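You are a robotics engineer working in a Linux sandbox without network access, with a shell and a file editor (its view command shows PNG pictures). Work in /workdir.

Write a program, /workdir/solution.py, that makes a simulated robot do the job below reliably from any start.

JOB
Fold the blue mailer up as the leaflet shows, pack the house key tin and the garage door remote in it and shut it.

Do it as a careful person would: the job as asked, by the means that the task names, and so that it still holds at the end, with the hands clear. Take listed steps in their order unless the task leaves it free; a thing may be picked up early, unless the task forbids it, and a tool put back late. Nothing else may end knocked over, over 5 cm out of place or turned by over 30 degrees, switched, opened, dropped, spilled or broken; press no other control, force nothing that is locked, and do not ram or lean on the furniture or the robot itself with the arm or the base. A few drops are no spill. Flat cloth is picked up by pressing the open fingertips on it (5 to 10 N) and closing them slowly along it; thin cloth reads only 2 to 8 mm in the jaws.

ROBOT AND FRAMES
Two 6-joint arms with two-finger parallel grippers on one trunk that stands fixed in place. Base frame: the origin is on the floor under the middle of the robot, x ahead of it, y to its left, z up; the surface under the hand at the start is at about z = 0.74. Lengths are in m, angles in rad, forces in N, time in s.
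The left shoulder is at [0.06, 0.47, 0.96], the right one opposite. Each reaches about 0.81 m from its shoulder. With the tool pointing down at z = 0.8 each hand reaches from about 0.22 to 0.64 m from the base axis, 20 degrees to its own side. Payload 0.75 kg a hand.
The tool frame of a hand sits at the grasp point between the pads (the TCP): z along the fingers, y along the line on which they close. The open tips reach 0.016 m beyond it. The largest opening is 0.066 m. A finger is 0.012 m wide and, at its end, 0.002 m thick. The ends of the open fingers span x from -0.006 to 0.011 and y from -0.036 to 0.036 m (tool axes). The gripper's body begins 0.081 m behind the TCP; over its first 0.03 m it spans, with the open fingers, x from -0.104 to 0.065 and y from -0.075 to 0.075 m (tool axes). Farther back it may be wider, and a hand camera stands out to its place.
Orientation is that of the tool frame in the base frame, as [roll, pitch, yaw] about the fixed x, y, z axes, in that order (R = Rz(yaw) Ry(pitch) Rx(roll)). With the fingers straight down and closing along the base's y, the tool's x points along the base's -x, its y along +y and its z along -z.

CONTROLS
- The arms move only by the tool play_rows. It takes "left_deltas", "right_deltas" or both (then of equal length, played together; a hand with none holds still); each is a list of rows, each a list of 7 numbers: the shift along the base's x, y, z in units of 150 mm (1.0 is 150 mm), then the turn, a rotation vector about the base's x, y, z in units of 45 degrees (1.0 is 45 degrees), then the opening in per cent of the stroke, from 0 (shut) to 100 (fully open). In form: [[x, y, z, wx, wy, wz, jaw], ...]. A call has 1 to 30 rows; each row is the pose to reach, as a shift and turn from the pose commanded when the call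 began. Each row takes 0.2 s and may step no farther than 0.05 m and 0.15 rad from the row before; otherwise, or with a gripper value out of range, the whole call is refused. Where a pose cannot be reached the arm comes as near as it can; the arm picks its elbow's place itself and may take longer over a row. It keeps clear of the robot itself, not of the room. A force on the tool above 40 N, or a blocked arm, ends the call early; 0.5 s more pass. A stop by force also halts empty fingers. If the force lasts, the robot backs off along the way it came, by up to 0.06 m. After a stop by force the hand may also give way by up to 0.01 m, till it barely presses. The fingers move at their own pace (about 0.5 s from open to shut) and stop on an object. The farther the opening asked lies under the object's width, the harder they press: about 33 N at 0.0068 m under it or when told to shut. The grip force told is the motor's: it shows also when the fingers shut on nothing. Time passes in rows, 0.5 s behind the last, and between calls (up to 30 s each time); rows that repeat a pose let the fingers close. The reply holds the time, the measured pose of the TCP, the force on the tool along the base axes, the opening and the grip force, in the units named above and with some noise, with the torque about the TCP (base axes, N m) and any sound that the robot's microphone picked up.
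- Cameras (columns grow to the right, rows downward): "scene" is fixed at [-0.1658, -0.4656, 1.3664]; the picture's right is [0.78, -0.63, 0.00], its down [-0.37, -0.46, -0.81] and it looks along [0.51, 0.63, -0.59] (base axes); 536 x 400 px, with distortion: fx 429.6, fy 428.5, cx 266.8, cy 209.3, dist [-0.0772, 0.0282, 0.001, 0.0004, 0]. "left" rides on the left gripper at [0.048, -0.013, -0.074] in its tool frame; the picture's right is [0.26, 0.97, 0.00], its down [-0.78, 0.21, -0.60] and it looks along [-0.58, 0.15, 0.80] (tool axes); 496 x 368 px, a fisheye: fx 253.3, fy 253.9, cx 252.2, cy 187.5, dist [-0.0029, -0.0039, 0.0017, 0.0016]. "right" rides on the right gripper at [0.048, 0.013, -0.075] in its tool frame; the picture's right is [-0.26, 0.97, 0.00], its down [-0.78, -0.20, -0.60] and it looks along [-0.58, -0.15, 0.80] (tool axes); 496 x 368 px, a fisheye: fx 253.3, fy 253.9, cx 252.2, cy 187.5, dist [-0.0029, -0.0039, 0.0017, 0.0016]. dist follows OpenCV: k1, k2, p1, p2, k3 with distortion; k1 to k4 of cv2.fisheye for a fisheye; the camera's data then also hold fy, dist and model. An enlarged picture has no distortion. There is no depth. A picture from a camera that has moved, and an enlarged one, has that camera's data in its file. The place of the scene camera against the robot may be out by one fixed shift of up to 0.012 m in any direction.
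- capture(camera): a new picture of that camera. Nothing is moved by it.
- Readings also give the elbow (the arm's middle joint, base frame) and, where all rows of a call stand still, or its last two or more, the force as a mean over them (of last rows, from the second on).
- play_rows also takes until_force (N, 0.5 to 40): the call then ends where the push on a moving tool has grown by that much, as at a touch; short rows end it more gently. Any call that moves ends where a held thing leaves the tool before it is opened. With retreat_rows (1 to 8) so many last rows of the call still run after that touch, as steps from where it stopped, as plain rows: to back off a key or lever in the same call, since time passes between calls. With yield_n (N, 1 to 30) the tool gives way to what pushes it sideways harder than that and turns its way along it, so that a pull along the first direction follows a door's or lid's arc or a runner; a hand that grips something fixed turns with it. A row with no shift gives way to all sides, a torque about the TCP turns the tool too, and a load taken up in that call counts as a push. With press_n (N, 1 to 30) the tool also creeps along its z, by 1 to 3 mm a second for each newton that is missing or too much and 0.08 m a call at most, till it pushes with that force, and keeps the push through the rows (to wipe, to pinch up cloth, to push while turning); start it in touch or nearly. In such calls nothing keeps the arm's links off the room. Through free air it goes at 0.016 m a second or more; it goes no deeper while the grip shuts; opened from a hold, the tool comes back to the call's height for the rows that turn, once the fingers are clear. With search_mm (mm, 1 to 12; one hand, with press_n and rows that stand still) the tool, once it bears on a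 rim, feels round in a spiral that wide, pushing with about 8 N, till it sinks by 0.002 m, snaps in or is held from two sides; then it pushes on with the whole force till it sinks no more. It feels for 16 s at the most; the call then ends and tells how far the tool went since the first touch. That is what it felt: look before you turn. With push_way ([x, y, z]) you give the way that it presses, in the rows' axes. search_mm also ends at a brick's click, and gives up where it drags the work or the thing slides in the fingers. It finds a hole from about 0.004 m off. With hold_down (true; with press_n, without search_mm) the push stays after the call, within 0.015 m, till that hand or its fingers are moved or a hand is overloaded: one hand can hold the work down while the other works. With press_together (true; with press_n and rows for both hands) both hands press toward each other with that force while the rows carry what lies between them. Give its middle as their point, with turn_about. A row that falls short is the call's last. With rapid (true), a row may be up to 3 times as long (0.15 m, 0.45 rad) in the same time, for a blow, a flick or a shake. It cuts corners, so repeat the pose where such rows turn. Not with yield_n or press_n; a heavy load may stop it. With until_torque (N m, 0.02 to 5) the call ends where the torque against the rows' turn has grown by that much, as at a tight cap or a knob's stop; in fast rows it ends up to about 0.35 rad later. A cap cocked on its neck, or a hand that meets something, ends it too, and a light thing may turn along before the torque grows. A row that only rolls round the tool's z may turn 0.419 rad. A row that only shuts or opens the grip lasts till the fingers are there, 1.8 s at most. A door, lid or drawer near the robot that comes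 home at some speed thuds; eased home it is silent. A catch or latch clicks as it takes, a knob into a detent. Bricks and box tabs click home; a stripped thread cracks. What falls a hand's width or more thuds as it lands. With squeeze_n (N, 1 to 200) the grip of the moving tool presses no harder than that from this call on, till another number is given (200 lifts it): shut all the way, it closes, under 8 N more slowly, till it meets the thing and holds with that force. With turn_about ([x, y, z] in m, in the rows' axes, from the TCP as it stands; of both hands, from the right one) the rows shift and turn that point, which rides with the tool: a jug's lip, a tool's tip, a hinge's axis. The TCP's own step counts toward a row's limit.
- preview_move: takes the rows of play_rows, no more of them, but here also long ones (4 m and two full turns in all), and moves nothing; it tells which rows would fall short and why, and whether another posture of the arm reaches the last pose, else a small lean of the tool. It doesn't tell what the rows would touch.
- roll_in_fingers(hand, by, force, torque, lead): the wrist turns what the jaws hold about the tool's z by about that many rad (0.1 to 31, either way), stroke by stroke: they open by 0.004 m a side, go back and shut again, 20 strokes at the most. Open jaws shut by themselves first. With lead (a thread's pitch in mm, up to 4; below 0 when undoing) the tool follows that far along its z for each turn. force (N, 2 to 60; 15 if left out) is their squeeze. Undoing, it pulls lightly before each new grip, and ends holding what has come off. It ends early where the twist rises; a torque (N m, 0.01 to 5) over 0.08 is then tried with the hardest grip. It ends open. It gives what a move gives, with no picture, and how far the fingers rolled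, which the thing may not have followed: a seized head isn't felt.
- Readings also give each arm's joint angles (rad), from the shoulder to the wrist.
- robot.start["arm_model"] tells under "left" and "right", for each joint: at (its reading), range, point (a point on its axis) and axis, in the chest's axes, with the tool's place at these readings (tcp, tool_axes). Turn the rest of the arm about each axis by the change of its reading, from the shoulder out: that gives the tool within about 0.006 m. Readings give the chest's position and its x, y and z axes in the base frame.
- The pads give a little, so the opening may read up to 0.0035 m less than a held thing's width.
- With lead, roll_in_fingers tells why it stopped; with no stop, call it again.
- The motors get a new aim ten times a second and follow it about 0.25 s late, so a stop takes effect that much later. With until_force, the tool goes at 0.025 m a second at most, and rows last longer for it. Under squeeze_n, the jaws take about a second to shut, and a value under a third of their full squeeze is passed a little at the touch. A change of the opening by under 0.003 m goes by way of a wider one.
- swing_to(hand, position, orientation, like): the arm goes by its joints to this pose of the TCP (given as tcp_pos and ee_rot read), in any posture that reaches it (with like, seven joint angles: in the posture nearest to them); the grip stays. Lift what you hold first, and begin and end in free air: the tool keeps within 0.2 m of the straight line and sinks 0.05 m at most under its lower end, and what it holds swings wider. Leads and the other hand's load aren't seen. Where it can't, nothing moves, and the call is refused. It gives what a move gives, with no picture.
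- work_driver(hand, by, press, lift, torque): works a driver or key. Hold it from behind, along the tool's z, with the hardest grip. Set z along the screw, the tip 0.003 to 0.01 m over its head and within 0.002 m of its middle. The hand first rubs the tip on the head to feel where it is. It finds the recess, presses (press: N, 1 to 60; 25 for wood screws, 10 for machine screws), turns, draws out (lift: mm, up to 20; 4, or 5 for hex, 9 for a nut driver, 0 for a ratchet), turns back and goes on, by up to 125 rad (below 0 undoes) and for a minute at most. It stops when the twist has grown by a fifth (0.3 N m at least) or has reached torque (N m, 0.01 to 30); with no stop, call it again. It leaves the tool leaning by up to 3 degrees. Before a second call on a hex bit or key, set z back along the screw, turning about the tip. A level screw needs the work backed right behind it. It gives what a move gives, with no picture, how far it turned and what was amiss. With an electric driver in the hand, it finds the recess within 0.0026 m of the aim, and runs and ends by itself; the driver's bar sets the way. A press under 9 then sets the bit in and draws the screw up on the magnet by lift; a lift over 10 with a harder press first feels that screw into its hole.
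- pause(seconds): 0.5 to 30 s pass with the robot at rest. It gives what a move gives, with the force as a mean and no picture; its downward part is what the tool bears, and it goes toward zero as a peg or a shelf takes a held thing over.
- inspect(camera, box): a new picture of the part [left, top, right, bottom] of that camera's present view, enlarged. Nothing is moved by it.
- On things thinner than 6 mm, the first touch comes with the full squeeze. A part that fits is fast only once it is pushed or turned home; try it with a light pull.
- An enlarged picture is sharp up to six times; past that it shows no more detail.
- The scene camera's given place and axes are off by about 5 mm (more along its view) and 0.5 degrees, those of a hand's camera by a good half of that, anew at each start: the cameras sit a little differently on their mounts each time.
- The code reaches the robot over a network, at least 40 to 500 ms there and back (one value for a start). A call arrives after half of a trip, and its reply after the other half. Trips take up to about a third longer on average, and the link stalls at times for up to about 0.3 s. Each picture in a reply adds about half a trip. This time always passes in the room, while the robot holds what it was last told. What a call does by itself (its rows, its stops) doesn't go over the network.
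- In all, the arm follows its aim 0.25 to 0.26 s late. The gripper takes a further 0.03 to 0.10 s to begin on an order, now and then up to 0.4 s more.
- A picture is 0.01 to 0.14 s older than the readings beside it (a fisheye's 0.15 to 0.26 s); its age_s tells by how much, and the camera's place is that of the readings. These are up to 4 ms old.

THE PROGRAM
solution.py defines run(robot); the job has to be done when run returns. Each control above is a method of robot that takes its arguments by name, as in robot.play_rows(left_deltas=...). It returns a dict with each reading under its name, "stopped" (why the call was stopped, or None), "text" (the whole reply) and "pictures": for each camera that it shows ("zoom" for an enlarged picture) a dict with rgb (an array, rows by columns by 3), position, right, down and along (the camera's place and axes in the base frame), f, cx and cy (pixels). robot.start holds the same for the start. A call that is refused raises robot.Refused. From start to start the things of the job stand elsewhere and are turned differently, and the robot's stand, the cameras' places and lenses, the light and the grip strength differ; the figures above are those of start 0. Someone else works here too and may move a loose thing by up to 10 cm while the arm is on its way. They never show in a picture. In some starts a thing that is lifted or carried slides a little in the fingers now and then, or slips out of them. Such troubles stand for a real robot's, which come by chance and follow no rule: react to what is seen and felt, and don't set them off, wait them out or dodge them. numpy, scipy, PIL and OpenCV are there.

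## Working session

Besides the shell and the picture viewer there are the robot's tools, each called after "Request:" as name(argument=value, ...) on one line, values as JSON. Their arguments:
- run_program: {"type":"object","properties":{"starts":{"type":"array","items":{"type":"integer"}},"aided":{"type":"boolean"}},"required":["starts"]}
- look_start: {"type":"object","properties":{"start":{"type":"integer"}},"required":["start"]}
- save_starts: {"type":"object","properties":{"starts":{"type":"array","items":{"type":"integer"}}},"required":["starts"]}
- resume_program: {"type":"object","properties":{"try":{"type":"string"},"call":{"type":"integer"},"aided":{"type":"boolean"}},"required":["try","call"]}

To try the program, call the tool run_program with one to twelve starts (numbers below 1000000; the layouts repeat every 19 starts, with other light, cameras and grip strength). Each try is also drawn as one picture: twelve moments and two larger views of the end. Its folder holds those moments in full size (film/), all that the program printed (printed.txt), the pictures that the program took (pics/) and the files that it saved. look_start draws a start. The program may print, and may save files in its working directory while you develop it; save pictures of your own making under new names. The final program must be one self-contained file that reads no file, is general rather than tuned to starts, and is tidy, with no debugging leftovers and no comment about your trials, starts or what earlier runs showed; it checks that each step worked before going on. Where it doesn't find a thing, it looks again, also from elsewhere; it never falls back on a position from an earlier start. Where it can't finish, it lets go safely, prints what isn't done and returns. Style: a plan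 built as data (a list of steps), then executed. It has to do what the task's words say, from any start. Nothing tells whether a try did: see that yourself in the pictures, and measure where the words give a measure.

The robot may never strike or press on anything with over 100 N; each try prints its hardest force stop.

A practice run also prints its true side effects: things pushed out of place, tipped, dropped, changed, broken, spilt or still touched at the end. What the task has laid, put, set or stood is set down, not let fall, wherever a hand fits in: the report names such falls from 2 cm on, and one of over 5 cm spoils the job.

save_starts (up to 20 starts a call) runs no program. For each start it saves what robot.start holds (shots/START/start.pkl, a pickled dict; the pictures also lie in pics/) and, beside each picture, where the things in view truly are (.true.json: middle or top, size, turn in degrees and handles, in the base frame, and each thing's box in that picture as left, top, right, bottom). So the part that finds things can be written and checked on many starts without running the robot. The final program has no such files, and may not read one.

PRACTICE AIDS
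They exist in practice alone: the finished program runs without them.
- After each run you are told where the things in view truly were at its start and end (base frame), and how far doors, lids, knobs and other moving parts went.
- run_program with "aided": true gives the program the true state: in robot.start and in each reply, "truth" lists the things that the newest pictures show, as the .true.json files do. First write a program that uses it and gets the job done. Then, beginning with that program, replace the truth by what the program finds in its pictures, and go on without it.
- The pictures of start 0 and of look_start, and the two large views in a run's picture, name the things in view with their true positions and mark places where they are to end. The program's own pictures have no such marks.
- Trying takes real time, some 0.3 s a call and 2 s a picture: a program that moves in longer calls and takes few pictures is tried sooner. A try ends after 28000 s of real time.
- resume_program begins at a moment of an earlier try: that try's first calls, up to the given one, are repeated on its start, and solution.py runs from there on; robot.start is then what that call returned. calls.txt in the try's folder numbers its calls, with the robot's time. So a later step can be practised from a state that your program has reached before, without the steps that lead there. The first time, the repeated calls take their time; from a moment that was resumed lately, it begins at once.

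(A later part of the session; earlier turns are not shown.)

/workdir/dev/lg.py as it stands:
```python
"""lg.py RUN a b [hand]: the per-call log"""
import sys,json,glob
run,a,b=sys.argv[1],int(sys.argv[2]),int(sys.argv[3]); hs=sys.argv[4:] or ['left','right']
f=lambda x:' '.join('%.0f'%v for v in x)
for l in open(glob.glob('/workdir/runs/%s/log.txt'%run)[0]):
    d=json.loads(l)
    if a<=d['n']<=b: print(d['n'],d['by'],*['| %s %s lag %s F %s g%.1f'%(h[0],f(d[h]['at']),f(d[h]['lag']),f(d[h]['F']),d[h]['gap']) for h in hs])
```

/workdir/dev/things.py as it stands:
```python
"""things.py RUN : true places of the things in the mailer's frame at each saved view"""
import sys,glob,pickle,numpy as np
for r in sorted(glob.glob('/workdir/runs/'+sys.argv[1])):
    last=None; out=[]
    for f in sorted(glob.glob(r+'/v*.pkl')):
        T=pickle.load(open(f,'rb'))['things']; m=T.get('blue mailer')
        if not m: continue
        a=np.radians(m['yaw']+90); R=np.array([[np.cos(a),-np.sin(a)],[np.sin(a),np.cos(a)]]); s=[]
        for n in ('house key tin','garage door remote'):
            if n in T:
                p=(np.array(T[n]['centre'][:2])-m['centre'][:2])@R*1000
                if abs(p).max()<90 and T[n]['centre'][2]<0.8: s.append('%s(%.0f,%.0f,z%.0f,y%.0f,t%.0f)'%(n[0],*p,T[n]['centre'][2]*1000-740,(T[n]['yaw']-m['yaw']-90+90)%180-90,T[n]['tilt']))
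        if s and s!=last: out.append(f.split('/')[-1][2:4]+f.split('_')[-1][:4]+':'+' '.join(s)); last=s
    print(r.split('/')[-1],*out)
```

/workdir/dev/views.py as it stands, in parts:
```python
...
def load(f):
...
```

View /workdir/runs/068_start11/film.png

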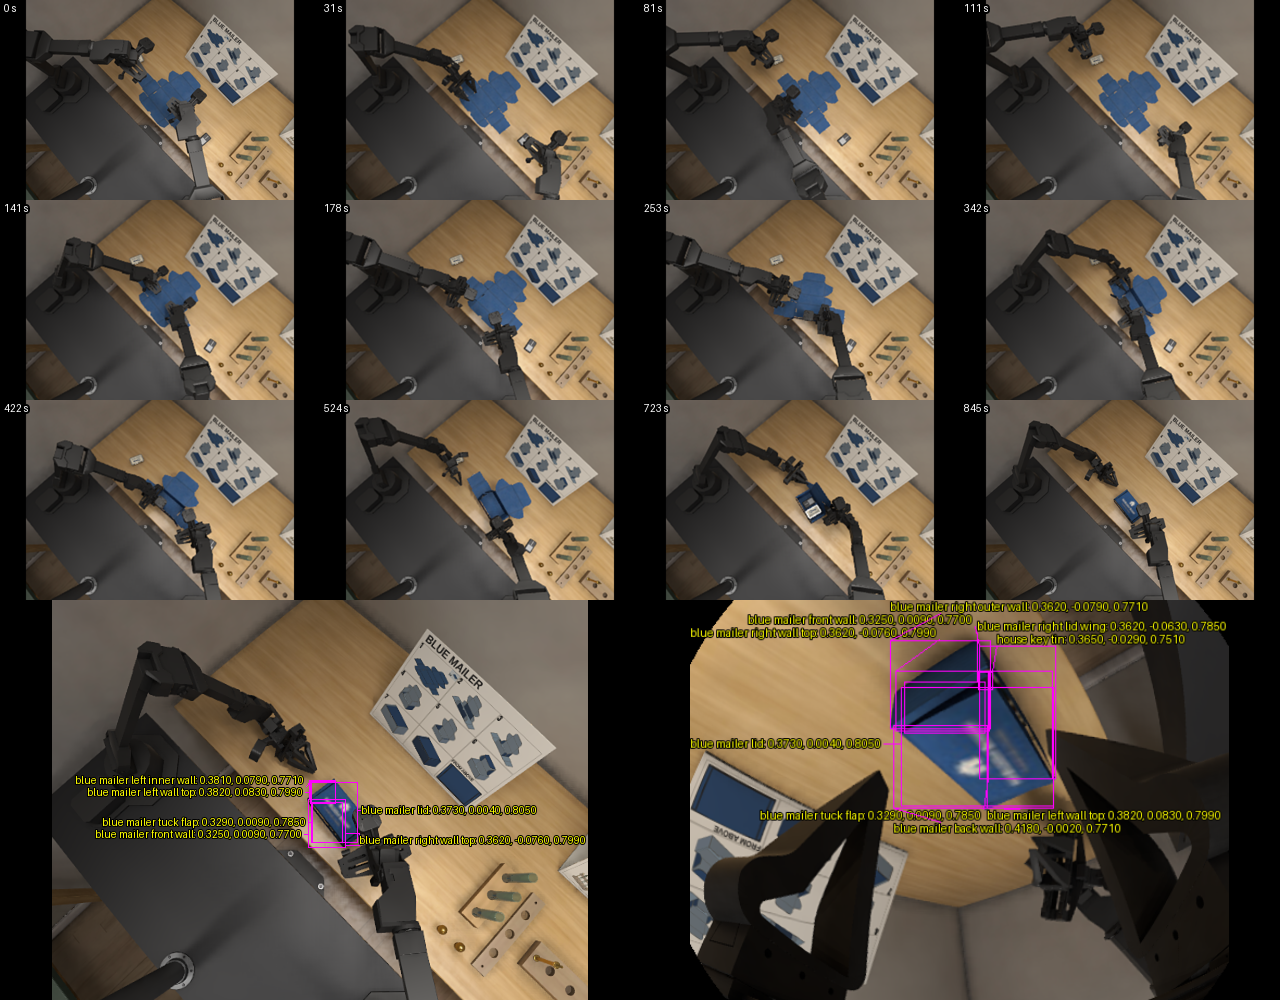

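```bash
cd /workdir; python3 - <<'E'
import pickle,glob
T=pickle.load(open('runs/068_start11/v053_tuck.pkl','rb'))['things']
for n,t in T.items():
    if 'wing' in n or 'flap' in n or n=='blue mailer' or n.endswith('lid') or 'tin' in n or 'remote' in n: print(n,{k:v for k,v in t.items() if k not in('name','box')})
E
for s in 1 2 5 7 9 16; do echo "068 $s: $(grep -c . runs/068_start$s/dev.txt) $(grep '==' runs/068_start$s/dev.txt | tail -1) $(grep '!!' runs/068_start$s/dev.txt | tail -1 | cut -c1-80)"; done; python3 dev/lg.py 068_start11 398 441
```

```text
blue mailer {'centre': [0.372, 0.004, 0.741], 'size': [0.166, 0.093, 0.003], 'yaw': -97.0, 'tilt': 0, 'foot_top_z': [0.74, 0.743]}
house key tin {'centre': [0.365, -0.029, 0.751], 'size': [0.082, 0.05, 0.016], 'yaw': -7.0, 'tilt': 0, 'foot_top_z': [0.743, 0.759]}
garage door remote {'centre': [0.379, 0.029, 0.751], 'size': [0.072, 0.044, 0.016], 'yaw': 173.0, 'tilt': 0, 'foot_top_z': [0.743, 0.759]}
blue mailer left lid wing {'centre': [0.378, 0.071, 0.785], 'handles': [[0.367, 0.067, 0.767]], 'moves': 'turns', 'axis': [-0.98, 0.12, 0.13], 'pivot': [0.383, 0.075, 0.805], 'now': 103.3, 'shut_open': [90.0, 0.0]}
blue mailer lid {'centre': [0.373, 0.004, 0.805], 'moves': 'turns', 'axis': [-0.12, -0.99, 0.0], 'pivot': [0.417, -0.002, 0.799], 'now': 81.4, 'shut_open': [90.0, 0.0]}
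blue mailer tuck flap {'centre': [0.329, 0.009, 0.785], 'handles': [[0.329, 0.009, 0.768]], 'moves': 'turns', 'axis': [-0.12, -0.99, 0.0], 'pivot': [0.329, 0.009, 0.811], 'now': 97.1, 'shut_open': [90.0, 0.0]}
blue mailer right lid wing {'centre': [0.362, -0.063, 0.785], 'handles': [[0.352, -0.057, 0.767]], 'moves': 'turns', 'axis': [0.98, -0.12, -0.13], 'pivot': [0.366, -0.068, 0.805], 'now': 103.3, 'shut_open': [90.0, 0.0]}
068 1: 88 == 14 tuck #388 t690 
068 2: 89 == 14 tuck #400 t818 !! Trouble('the lid does not stay shut') [('tuck', 1270), ('require', 715)]
068 5: 66 == 10 fold_side #302 t632 !! Trouble('the mailer does not look as it should') [('fold_side', 1044), ('hold
068 7: 98 == 14 tuck #431 t805 !! Trouble('the lid does not stay shut') [('tuck', 1270), ('require', 715)]
068 9: 92 == 14 tuck #404 t720 
068 16: 88 == 10 fold_side #339 t668 !! Trouble('the left tab has not clicked home') [('fold_side', 1058), ('require'
398 fold_wings | l 56 48 116 lag -1 0 -4 F 0 0 -2 g4.9 | r 20 -145 233 lag 1 2 3 F 0 0 -1 g65.9
399 fold_wings | l 57 48 117 lag -1 0 -4 F -1 0 -3 g4.9 | r 20 -146 234 lag 0 -1 1 F 1 -0 -2 g65.9
402 f | l 52 48 117 lag -0 0 -3 F -1 -0 -2 g4.9 | r 10 -144 235 lag 1 0 2 F 1 2 -2 g65.9
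403 tuck | l 0 48 100 lag -1 -0 0 F 2 -0 1 g4.7 | r 10 -144 237 lag 1 0 3 F 1 -0 -1 g65.9
405 tuck | l -0 48 99 lag -2 0 -0 F 1 0 2 g4.7 | r 10 -144 237 lag 1 1 4 F 1 1 -1 g65.9
407 tuck | l 6 50 98 lag -2 -0 -1 F 0 -0 2 g4.8 | r -34 -2 184 lag 1 -2 -5 F -2 -5 -2 g0.0
409 tuck | l 5 50 98 lag -2 0 -2 F 1 -1 2 g4.8 | r -35 0 160 lag -1 0 1 F 0 0 2 g0.0
411 tuck | l 6 52 93 lag -2 2 -7 F 2 -1 1 g4.8 | r -37 1 85 lag -7 1 1 F -4 -2 3 g0.0
413 tuck | l -7 53 79 lag 4 5 2 F 4 1 4 g4.6 | r -41 -3 59 lag -7 -2 -3 F -4 -1 3 g0.0
415 tuck | l -10 51 79 lag 1 3 2 F 2 0 4 g4.6 | r -67 -0 127 lag -2 -0 -4 F 1 2 -2 g0.0
417 tuck | l -11 50 79 lag 1 2 2 F 2 0 5 g4.6 | r -50 -114 208 lag 3 1 8 F 2 4 1 g65.9
419 tuck | l -11 50 79 lag 1 2 2 F 2 0 4 g4.6 | r -50 -115 208 lag -0 -1 -0 F 1 3 -1 g65.9
422 tuck | l -5 50 78 lag 1 2 2 F 3 -1 6 g4.6 | r -2 -12 124 lag -2 -4 -5 F -3 -6 -0 g0.0
424 tuck | l -5 50 78 lag 0 2 2 F 3 -1 5 g4.6 | r -8 -6 109 lag 1 2 -2 F 2 2 -0 g0.0
426 tuck | l -5 50 78 lag 0 2 2 F 5 -1 6 g4.5 | r -18 -11 89 lag -0 -3 -3 F 3 0 5 g0.0
428 tuck | l -4 50 82 lag -0 0 2 F 5 -4 3 g14.2 | r -18 -10 90 lag -0 -2 -2 F 2 2 6 g0.0
430 tuck | l -3 121 105 lag -3 2 -0 F 3 -1 -4 g15.4 | r -19 -10 90 lag -2 -2 -3 F 2 2 2 g0.0
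432 tuck | l -3 121 105 lag -0 0 0 F 2 -1 -4 g15.4 | r -25 -10 70 lag 0 -2 6 F 1 -3 13 g0.0
434 tuck | l -3 122 106 lag -0 0 1 F 2 -1 -3 g15.4 | r -25 -10 70 lag 0 -2 7 F 1 -1 8 g0.0
436 tuck | l -3 122 110 lag 0 1 5 F 1 -0 -2 g15.4 | r -25 -9 70 lag -0 0 0 F 1 -2 9 g0.0
437 tuck | l -3 122 110 lag 0 1 5 F -0 -0 -2 g15.4 | r -27 -9 133 lag -2 0 -7 F -0 -0 -2 g0.0
439 tuck | l -2 122 110 lag 0 1 6 F 1 -1 -1 g15.4 | r -34 -113 176 lag 5 0 6 F 4 4 -0 g65.8
441 tuck | l -2 122 111 lag 0 1 6 F -0 -1 -1 g15.4 | r -34 -114 176 lag -0 -0 0 F 2 4 1 g65.8
```

```bash
cd /workdir; for s in 1 2 7 9; do echo "--- 068 $s"; sed -n '/== 14/,$p' runs/068_start$s/dev.txt | cut -c1-110; done; python3 dev/things.py '068_start[1279]' | cut -c1-900
```

```text
--- 068 1
== 14 tuck #388 t690
#390 TRUE tuck lid=66
#392 v47 tuck m0.01 380 8(5) -10
#398 TRUE tuck flap=112 lid=70
#400 TRUE tuck flap=104 lid=89
#402 TRUE tuck flap=79
#407 v48 tuck m0.02 382 7 -7 flap=102(79)
#407 v49 tuck m0.02 382 7 -7 flap=118(79)
#417 TRUE tuck LW=103
#419 TRUE tuck flap=75 lid=99 RW=108
#421 TRUE tuck RW=113
#424 TRUE tuck LI=89 LT=90 RI=89 RT=90 RW=116
#426 TRUE tuck back=72
#428 v50 tuck m0.02 381 10 -7 lid=112(100) flap=90(76) RW=97(116)
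#429 TRUE end14 
--- 068 2
== 14 tuck #400 t818
#402 TRUE tuck lid=61
#404 v48 tuck m0.02 385 18 -14
#410 TRUE tuck flap=93 lid=80
#412 TRUE tuck flap=96 lid=86
#414 TRUE tuck flap=72 front=84
#419 v49 tuck m0.02 395 15 1 flap=102(72)
#419 v50 tuck m0.02 395 15 1 flap=81(72)
#427 TRUE tuck LW=167
#429 TRUE tuck flap=54 LW=103
#431 TRUE tuck flap=36 lid=98
#436 TRUE tuck flap=42 lid=61
#440 v51 tuck m0.08 386 15 -3 lid=61 flap=90(42)
!! Trouble('the lid does not stay shut') [('tuck', 1270), ('require', 715)]
#441 TRUE fail14 
--- 068 7
== 14 tuck #431 t805
#433 TRUE tuck lid=43
#435 v56 tuck m0.01 381 -4 -10
#441 TRUE tuck flap=76 lid=62
#443 TRUE tuck flap=89 lid=69
#445 TRUE tuck flap=49
#450 v57 tuck m0.05 393 -5 5 flap=102(49)
#450 v58 tuck m0.08 393 -5 5 lid=59(69) flap=75(49)
#458 TRUE tuck LW=168
#460 TRUE tuck LW=103
#462 TRUE tuck lid=80
#464 TRUE tuck RW=108
#467 TRUE tuck flap=38 lid=45 RW=103
#471 v59 tuck m0.04 388 -4 4 lid=45 flap=90(38)
!! Trouble('the lid does not stay shut') [('tuck', 1270), ('require', 715)]
#472 TRUE fail14 
--- 068 9
== 14 tuck #404 t720
#406 TRUE tuck lid=65
#408 v51 tuck m0.03 388 1 -11 RW=95(103)
#414 TRUE tuck flap=112 lid=69
#416 TRUE tuck flap=102 lid=88
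#418 TRUE tuck flap=78
#423 v52 tuck m0.02 392 -2 -8 flap=102(78) RW=95(103)
#423 v53 tuck m0.02 393 -2 -8 flap=135(78) RW=95(103)
#431 TRUE tuck LW=164
#433 TRUE tuck LW=103
#435 TRUE tuck flap=75 lid=98
#437 TRUE tuck RW=110
#440 TRUE tuck back=72 LI=89 LT=90 RI=89 RT=90 RW=117
#444 v54 tuck m0.03 388 1 -8 lid=112(100) flap=90(76) RW=95(117)
#445 TRUE end14 
068_start1 34pack:h(5,-32,z11,y0,t0) 41pack:h(4,-37,z11,y0,t0) g(9,27,z11,y0,t0) 45lid.:h(3,-38,z12,y0,t1) g(8,25,z13,y0,t1) 46wing:h(1,-37,z13,y-2,t2) g(5,24,z14,y1,t2) 47tuck:h(2,-37,z15,y-2,t3) g(6,25,z15,y1,t3) 48tuck:h(1,-38,z11,y-1,t0) g(5,25,z11,y1,t0) 50tuck:h(4,-32,z11,y0,t0) g(5,26,z11,y0,t0)
068_start2 35pack:h(4,-31,z11,y-1,t0) 42pack:h(3,-30,z11,y-1,t0) g(7,32,z11,y2,t0) 46lid.:h(2,-33,z12,y-1,t1) g(8,30,z12,y2,t1) 47wing:h(2,-32,z13,y-1,t3) g(7,31,z14,y3,t3) 48tuck:h(3,-33,z13,y-1,t3) g(7,30,z13,y3,t3) 49tuck:h(0,-34,z11,y-2,t0) g(9,31,z11,y2,t0) 51tuck:h(0,-26,z11,y0,t0) g(9,31,z11,y1,t0)
068_start7 43pack:h(4,-32,z11,y0,t0) 50pack:h(3,-36,z11,y0,t0) g(9,29,z11,y-1,t0) 54lid.:h(2,-38,z11,y1,t0) g(8,28,z12,y0,t0) 55wing:h(-2,-37,z13,y-2,t3) g(7,28,z14,y0,t3) 56tuck:h(-2,-37,z13,y-2,t2) g(6,28,z13,y0,t2) 57tuck:h(-3,-40,z11,y-2,t0) g(5,27,z11,y0,t0) 59tuck:h(-2,-38,z11,y-1,t0) g(6,26,z11,y0,t0)
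068_start9 38pack:h(3,-31,z11,y-3,t0) 45pack:h(2,-36,z11,y-4,t0) g(9,25,z11,y-1,t0) 49lid.:h(3,-38,z11,y-3,t1) g(10,22,z12,y0,t1) 50wing:h(2,-38,z13,y-1,t2) g(9,22,z14,y0,t2) 51tuck:h(0,-39,z16,y-1,t4) g(8,23,z15,y0,t4) 52tuck:h(-1,-38,z11,y-2,t0) g(6,23,z11,y0,t0) 54tuck:h(4,-35,z11,y1,t0) g(8,23,z11,y0,t0)
```

```bash
cd /workdir; ls runs/069_start0 | grep -v '^[vsz][0-9]'; cat runs/069_start0/printed.txt runs/069_start12/printed.txt | cut -c1-200; sed -n '/== 2/,/== 4/p' runs/069_start0/dev.txt | cut -c1-170; sed -n '/== 12/,/== 13/p' runs/069_start12/dev.txt | cut -c1-170
```

```text
calls.txt
dev.txt
film
film.png
log.txt
pics
printed.txt
solution.py
Could not clear the remote out of the way: the garage door remote has slipped out
Could not fold the front wall up: stopped in row 5 (left hand): the force on the tool passed its limit at 40 N (the readings are from after the stop); the commanded pose is now the measured one
Could not fold the front wall up: the front edge has not come up
Not done: fold the front wall up; fold the back wall up; fold the left back ear in; fold the left front ear in; fold the right back ear in; fold the right front ear in; fold the right side; fold the l
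t 280.6
Could not pack the remote: the garage door remote has slipped out
Could not shut the lid: row 1 steps farther than a row can; nothing moved
Could not shut the lid: the mailer does not look as it should
Not done: shut the lid
t 858.6
== 2 clear_away #38 t90
#40 v2 garag None None
#42 v3 garag [ 302. -228.] ('err', array([ 2., -0.]), 0, 'tilt', 0)
#44 v4 garag None None
#46 v5 garag [ 302. -228.] ('err', array([ 2., -0.]), 0, 'tilt', 0)
#48 v6 garag [ 301. -228.] ('err', array([1., 1.]), 0, 'tilt', 0)
   stop #52 stopped in row 9 (right hand): the held thing left the tool; the commanded pose is now the measured one
!! Trouble('the garage door remote has slipped out') [('clear_away', 1166), ('put_down', 1171), ('in_hand', 1461)]
#56 TRUE fail2 
== 2 clear_away #60 t127
#62 v7 garag None None
#64 v8 garag [ 303. -225.] ('err', array([2., 0.]), 1, 'tilt', 0)
#66 v9 garag None None
#68 v10 garag [ 303. -225.] ('err', array([2., 0.]), 1, 'tilt', 0)
#70 v11 garag [ 304. -226.] ('err', array([ 3., -1.]), 0, 'tilt', 0)
#77 v12 held [-3.  0.  7.] ('true', array([1., 1., 4.]), 1)
== 3 fold_front #82 t163
#86 v13 drag m0.01 348 85 -19
#97 v14 drag m0.00 383 19 -3
#108 v15 drag m0.01 392 -0 1
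#121 v16 front_gaps m0.01 391 -2 0 LFE=-6 RFE=-33 z=13 roll=-4 pitch=2
   stop #134 stopped in row 5 (left hand): the force on the tool passed its limit at 40 N (the readings are from after the 
!! Trouble('stopped in row 5 (left hand): the force on the tool passed its limit at 40 N (the readings are from after the stop); the commanded pose is now the meas [('fol
#135 TRUE fail3 front=139 LFE=-8 RFE=-23
== 3 fold_front #142 t261
#147 v17 front_gaps m0.27 420 -14 3 LFE=-2 RFE=-1(-23) z=1 roll=0 pitch=0
#151 v18 front_gaps m0.19 420 -14 3 LFE=144(-2) RFE=-150(-23) z=1 roll=0 pitch=0
!! Trouble('the front edge has not come up') [('fold_front', 916), ('require', 754)]
#152 TRUE fail3 front=77 LFE=-2
== 12 pack #309 t587
#313 v32 settle m0.02 370 12 -8
#316 v33 garag [ 352. -277.] ('err', array([1., 0.]), 0, 'tilt', 0)
#318 v34 garag [ 352. -277.] ('err', array([1., 0.]), 0, 'tilt', 0)
   stop #322 stopped in row 9 (right hand): the held thing left the tool; the commanded pose is now the measured one
!! Trouble('the garage door remote has slipped out') [('pack', 1194), ('in_hand', 1461), ('in_hand', 1150)]
#326 TRUE fail12 LBE=89
== 12 pack #333 t629
#337 v35 settle m0.02 369 11 -8
#340 v36 garag [ 337. -268.] ('err', array([-1.,  1.]), -1, 'tilt', 0)
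#342 v37 garag [ 337. -268.] ('err', array([0., 1.]), 0, 'tilt', 0)
#349 v38 held [-1. -0.  3.] ('true', array([ 1., -0.,  3.]), 14)
#351 v39 pack m0.00 369 11 -8
#360 v40 pack m0.02 372 11 -9
#361 v41 garag [ 7. 33.] ('err', array([0., 0.]), -1, 'tilt', 0)
== 13 fold_wings #362 t681
```

```bash
cd /workdir; cat runs/06[789]_start*/dev.txt | grep -E ' m0\.[0-9]+' | awk '{k=$3; m=substr($4,2)+0; n[k]++; if(m>0.04) s[k]=s[k]" "m} END{for(k in n) print k,n[k],s[k]}' | cut -c1-260; echo; grep -hE ' m0\.(0[6-9]|[1-9])' runs/069_start*/dev.txt | grep -vE 'tuck|shut' | cut -c1-130; python3 dev/lg.py 069_start0 128 140; cat dev/dry.py | head -80
```

```text
shut 8  0.57 0.6 0.6 0.24 0.22 0.21 0.16 0.1
fold_back 24 
tuck 100  0.05 0.08 0.08 0.05 0.08 0.17 0.09 0.19 0.09 0.09 0.19 0.06 0.07 0.16 0.14 0.19 0.13 0.12 0.06 0.12 0.1 0.22 0.22 0.22 0.06 0.12 0.08 0.13 0.13 0.23 0.23 0.22 0.15 0.05 0.05 0.07
drag 60 
settle 46  0.14 0.11 0.15 0.12
fold_side 47  0.09 0.09 0.08 0.07 0.09 0.14 0.08 0.22 0.22 0.22 0.08 0.09
raise_lid 30  0.05
fold_front 48 
pack 60  0.09 0.12 0.1 0.15 0.06
hold 269  0.05 0.1 0.07 0.08 0.08 0.07 0.08 0.08 0.12 0.19 0.15 0.14 0.21 0.21 0.21 0.09 0.07 0.07
fold_ear 108 
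front_gaps 27  0.27 0.19
fold_wings 15 

#147 v17 front_gaps m0.27 420 -14 3 LFE=-2 RFE=-1(-23) z=1 roll=0 pitch=0
#151 v18 front_gaps m0.19 420 -14 3 LFE=144(-2) RFE=-150(-23) z=1 roll=0 pitch=0
128 fold_front | l 23 6 30 lag 1 1 -0 F -4 4 2 g0.0 | r -63 -46 19 lag -1 -1 -2 F 0 2 7 g65.7
129 fold_front | l 23 4 13 lag 1 -1 3 F -1 2 3 g0.0 | r -63 -46 19 lag -1 -1 -2 F -0 3 6 g65.6
130 fold_front | l 26 0 6 lag 4 -5 -4 F -5 7 14 g0.0 | r -63 -46 18 lag -1 -1 -2 F 1 2 5 g65.6
131 fold_front | l 22 0 6 lag 0 -0 -0 F -5 7 14 g0.0 | r -67 -46 18 lag -1 -1 -2 F -0 -1 5 g65.7
132 take_up_play | l 22 -0 6 lag 0 -0 -0 F -4 6 13 g0.0 | r -67 -48 18 lag -2 -3 -3 F 1 5 -2 g66.0
133 fold_front | l 26 -1 5 lag 4 -2 -1 F -3 6 14 g0.0 | r -3 -43 36 lag -4 3 -1 F -7 -4 3 g29.8
134 fold_front | l 26 -3 7 lag 4 -3 1 F -0 -0 1 g0.0 | r 2 -41 29 lag 1 4 -8 F -1 -1 3 g27.9
136 withdraw | l 26 -4 7 lag 4 -4 2 F 1 -2 1 g19.8 | r 2 -41 29 lag -0 0 0 F -2 -1 2 g27.9
137 withdraw | l 46 32 56 lag 6 2 0 F 5 -4 -2 g20.0 | r 2 -41 29 lag -0 0 0 F -2 -2 1 g27.9
138 withdraw | l 50 31 106 lag 4 -1 0 F 0 -1 -3 g20.0 | r 2 -41 29 lag -0 0 0 F -2 -1 1 g27.9
139 withdraw | l 50 31 106 lag 0 0 0 F 1 -0 -4 g20.0 | r 2 -41 30 lag -0 0 1 F -1 0 -0 g48.1
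140 withdraw | l 50 31 107 lag 1 0 2 F 1 -1 -3 g20.0 | r -12 -56 83 lag -1 1 -3 F 4 5 -1 g48.3
"""dry run of solution.py with ideal arms; reports clearances"""
import sys,pickle,numpy as np,os,runpy
from scipy.spatial import cKDTree
from scipy.spatial.transform import Rotation as Rot
import cv2
M={}; exec(compile(open('/workdir/solution.py').read(),'solution.py','exec'),M); os.makedirs('/tmp/dry',exist_ok=True); os.chdir('/tmp/dry')
def loft(levels,step=4):
    P=[]
    for (d0,*a),(d1,*b) in zip(levels,levels[1:]):
        for k in np.linspace(0,1,int((d1-d0)/step)+2):
            x0,x1,y0,y1=np.array(a)*(1-k)+np.array(b)*k; d=d0+(d1-d0)*k
            xs=np.linspace(x0,x1,int((x1-x0)/step)+2); ys=np.linspace(y0,y1,int((y1-y0)/step)+2)
            if (d==levels[0][0] or d==levels[-1][0]): P+=[(x,y,-d) for x in xs for y in ys]
            else: P+=[(x,y,-d) for x in xs for y in (y0,y1)]+[(x,y,-d) for x in (x0,x1) for y in ys]
    return np.array(P)
def bx(d0,d1,*a): return loft([(d0,*a),(d1,*a)],7)
FING=loft([(0,-6,6,0,2),(50,-23,21,4.5,22.5),(66,-29,26,6,26),(77,-27,24,7,26),(88,-20,20,7,26)])
def parts(h,jaw):
    fy=-13 if h=='left' else 13
    return {'finger':np.r_[FING+[0,jaw/2,0],(FING+[0,jaw/2,0])*[1,-1,1]],**BODY,'cube':CUBE+[0,fy,0]}
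BODY={'bar':np.r_[bx(88,118,-21,21,-76,76),bx(100,120,-37,28,-35,35)],'d405':np.r_[bx(111,155,-117,-68,-24,24),bx(128,150,-68,-40,-12,12)],'wrist':np.r_[bx(100,150,-40,14,-18,18),bx(150,225,-31,31,-31,31)]}
CUBE=np.r_[bx(87,110,40,62,-11,11),bx(98,106,20,40,-4,4)]
def cloud(arm,q,jaw):
    p,R=arm.tip(q); C={k:v@R.T+p for k,v in parts(arm.name,jaw).items()}
    _,_,A,P=arm.chain(q+arm.bias); w=p-R[:,2]*200; e=P[2]; ax=A[3]*np.sign(A[3]@(w-e)); L=(w-e)@ax
    n=np.cross(ax,[0,0,1]); n/=np.linalg.norm(n); m=np.cross(ax,n)
    C['forearm']=np.array([w-ax*s+32*(n*np.cos(t)+m*np.sin(t)) for s in np.arange(0,L,12) for t in np.arange(0,6.28,0.52)])
    return C
def pdist(P,name,pose):
    R,t=pose; Q=(P-t)@R; dz=abs(Q[:,2]-1.5)-1.5; poly=np.array(M['PANELS'][name][3],float)
    near=(dz<12)&(Q[:,:2]>poly.min(0)-12).all(1)&(Q[:,:2]<poly.max(0)+12).all(1)
    if not near.any(): return 99
    Q=Q[near]; dz=dz[near]; c=poly.astype('f4')
    e=np.array([max(0,-cv2.pointPolygonTest(c,(float(x),float(y)),True)) for x,y in Q[:,:2]])
    return np.where(e>0,np.hypot(e,np.maximum(dz,0)),dz).min()
def clearances(g,Q,J,hands):
    C={h:cloud(g.arms[h],Q[h],J[h]) for h in Q}; out={}; poses=M['panel_poses'](g.state)
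    for h in hands:
        for k,P in C[h].items():
            if k!='finger': out[h[0]+'.'+k+'/table']=P[:,2].min()
            out[h[0]+'.'+k+'/stand']=np.hypot(np.maximum(P[:,0]-180,0),np.maximum(P[:,2]-117,0)).min()-8
            out[h[0]+'.'+k+'/leaflet']=np.hypot(np.maximum((650+P[:,2]*0.35-P[:,0])*0.94,0),np.maximum(abs(P[:,1]-110)-230,0)).min()-8
            out[h[0]+'.'+k+'/vases']=min(np.linalg.norm(np.maximum([1,-1,1]*(P-c),0)[:,[0]]*0+np.maximum(np.c_[c[0]-P[:,0],P[:,1]-c[1],P[:,2]-c[2]],0),axis=1).min() for c in (np.array([378,-435,155]),np.array([275,-400,50])))-10
            L=g.frame.local(P); r=getattr(g,'roll',0); c=np.array([0,-np.sign(r)*121,0]); L=(L-c)@M['spin']((1,0,0),r)+c
            if L[:,2].min()<215 and k!='finger' and 'x' in g.state:
                for n in poses:
                    if k=='finger' and abs(poses[n][0][2,2]-1)<1e-3 and poses[n][1][2]<1 and not r: continue
                    out[h[0]+'.'+k+'/'+n]=pdist(L,n,poses[n])+((4.6 if J[h]>4 or not getattr(g,'pinch',{}).get(h) else 9) if k=='finger' else 0)
    for k,P in C['left'].items():
        T=cKDTree(P)
        for m,S in C['right'].items(): out['l.%s/r.%s'%(k,m)]=min(99,T.query(S,distance_upper_bound=30)[0].min())-8
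    return out
class Mock:
    dry=None
    class Refused(Exception): pass
    def __init__(s):
        s.start=pickle.load(open('/workdir/shots/11/start.pkl','rb')); s.r=dict(s.start,text='',stopped=None); s.t=0; s.q=None; s.n=0; s.place=eval(os.environ.get('PLACE','370,53,-7'))
    def play_rows(s,**k):
        g=s.dry; s.n+=1; s.r=dict(s.r); hs=[h for h in g.arms if h+'_deltas' in k]; n=len(k[hs[0]+'_deltas']); worst={}; s.t+=n*.2+.7
        if s.q is None: s.q={h:a.q.copy() for h,a in g.arms.items()}; s.aim={h:a.q.copy() for h,a in g.arms.items()}; s.j={h:66 for h in g.arms}
        P0={h:g.arms[h].forward(s.aim[h]) for h in hs}; qs={h:[] for h in hs}; last={h:np.zeros(6) for h in hs}
        for i in range(n):
            for h in hs:
                a=g.arms[h]; w=np.array(k[h+'_deltas'][i]); p=P0[h][0]+w[:3]*150; R=Rot.from_rotvec(w[3:6]*np.pi/4).as_matrix()@P0[h][1]
                if np.linalg.norm(w[:3]-last[h][:3])*150>50 or (Rot.from_rotvec(w[3:6]*np.pi/4)*Rot.from_rotvec(last[h][3:6]*np.pi/4).inv()).magnitude()>.15: print('   ROW TOO LONG',h,i)
                last[h]=w; s.aim[h]=a.inverse(p,R,s.aim[h]); s.q[h]=np.clip(s.q[h],s.aim[h]-M['PLAY'],s.aim[h]+M['PLAY']); s.j[h]=w[6]*.66; qs[h].append(np.degrees(s.q[h]))
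            if s.n>=SKIP and (i%2==0 or i==n-1):
                for key,v in clearances(g,s.q,s.j,hs).items():
                    if v<worst.get(key,(99,))[0]: worst[key]=(v,i+1)
        note=''
        for h in hs:
            p,R=g.arms[h].forward(s.q[h]); s.r[h+'_tcp_pos']=(p+M['TABLE'])/1000; s.r[h+'_ee_rot']=Rot.from_matrix(R).as_euler('xyz'); s.r[h+'_joint angles']=np.insert(s.q[h],2,0); s.r[h+'_finger_gap']=s.j[h]/1000
            Q=np.array(qs[h])
            if os.environ.get('Q') or abs(Q[:,4]).min()<(27 if k.get('press_n') else 16) or abs(Q[:,[3,5]]).max()>163 or Q[:,1].max()>66 or Q[:,2].min()<14: note+=' %s q%s q5min %.0f'%(h[0],Q[-1].round().astype(int),abs(Q[:,4]).min())
        bad=' '.join('%s=%.0f@%d'%(k,*v) for k,v in worst.items() if v[0]<4)
        if (bad or note) and s.n>=SKIP:
            f=sys._getframe()
            while f.f_code.co_name in ('play_rows','play','go','swing','together','call','move','jaws','press','rise','look','look_round'): f=f.f_back
            print('#%d %s:%d (%d rows)'%(s.n,f.f_code.co_name,f.f_lineno,n),note,bad)
        return s.r
```

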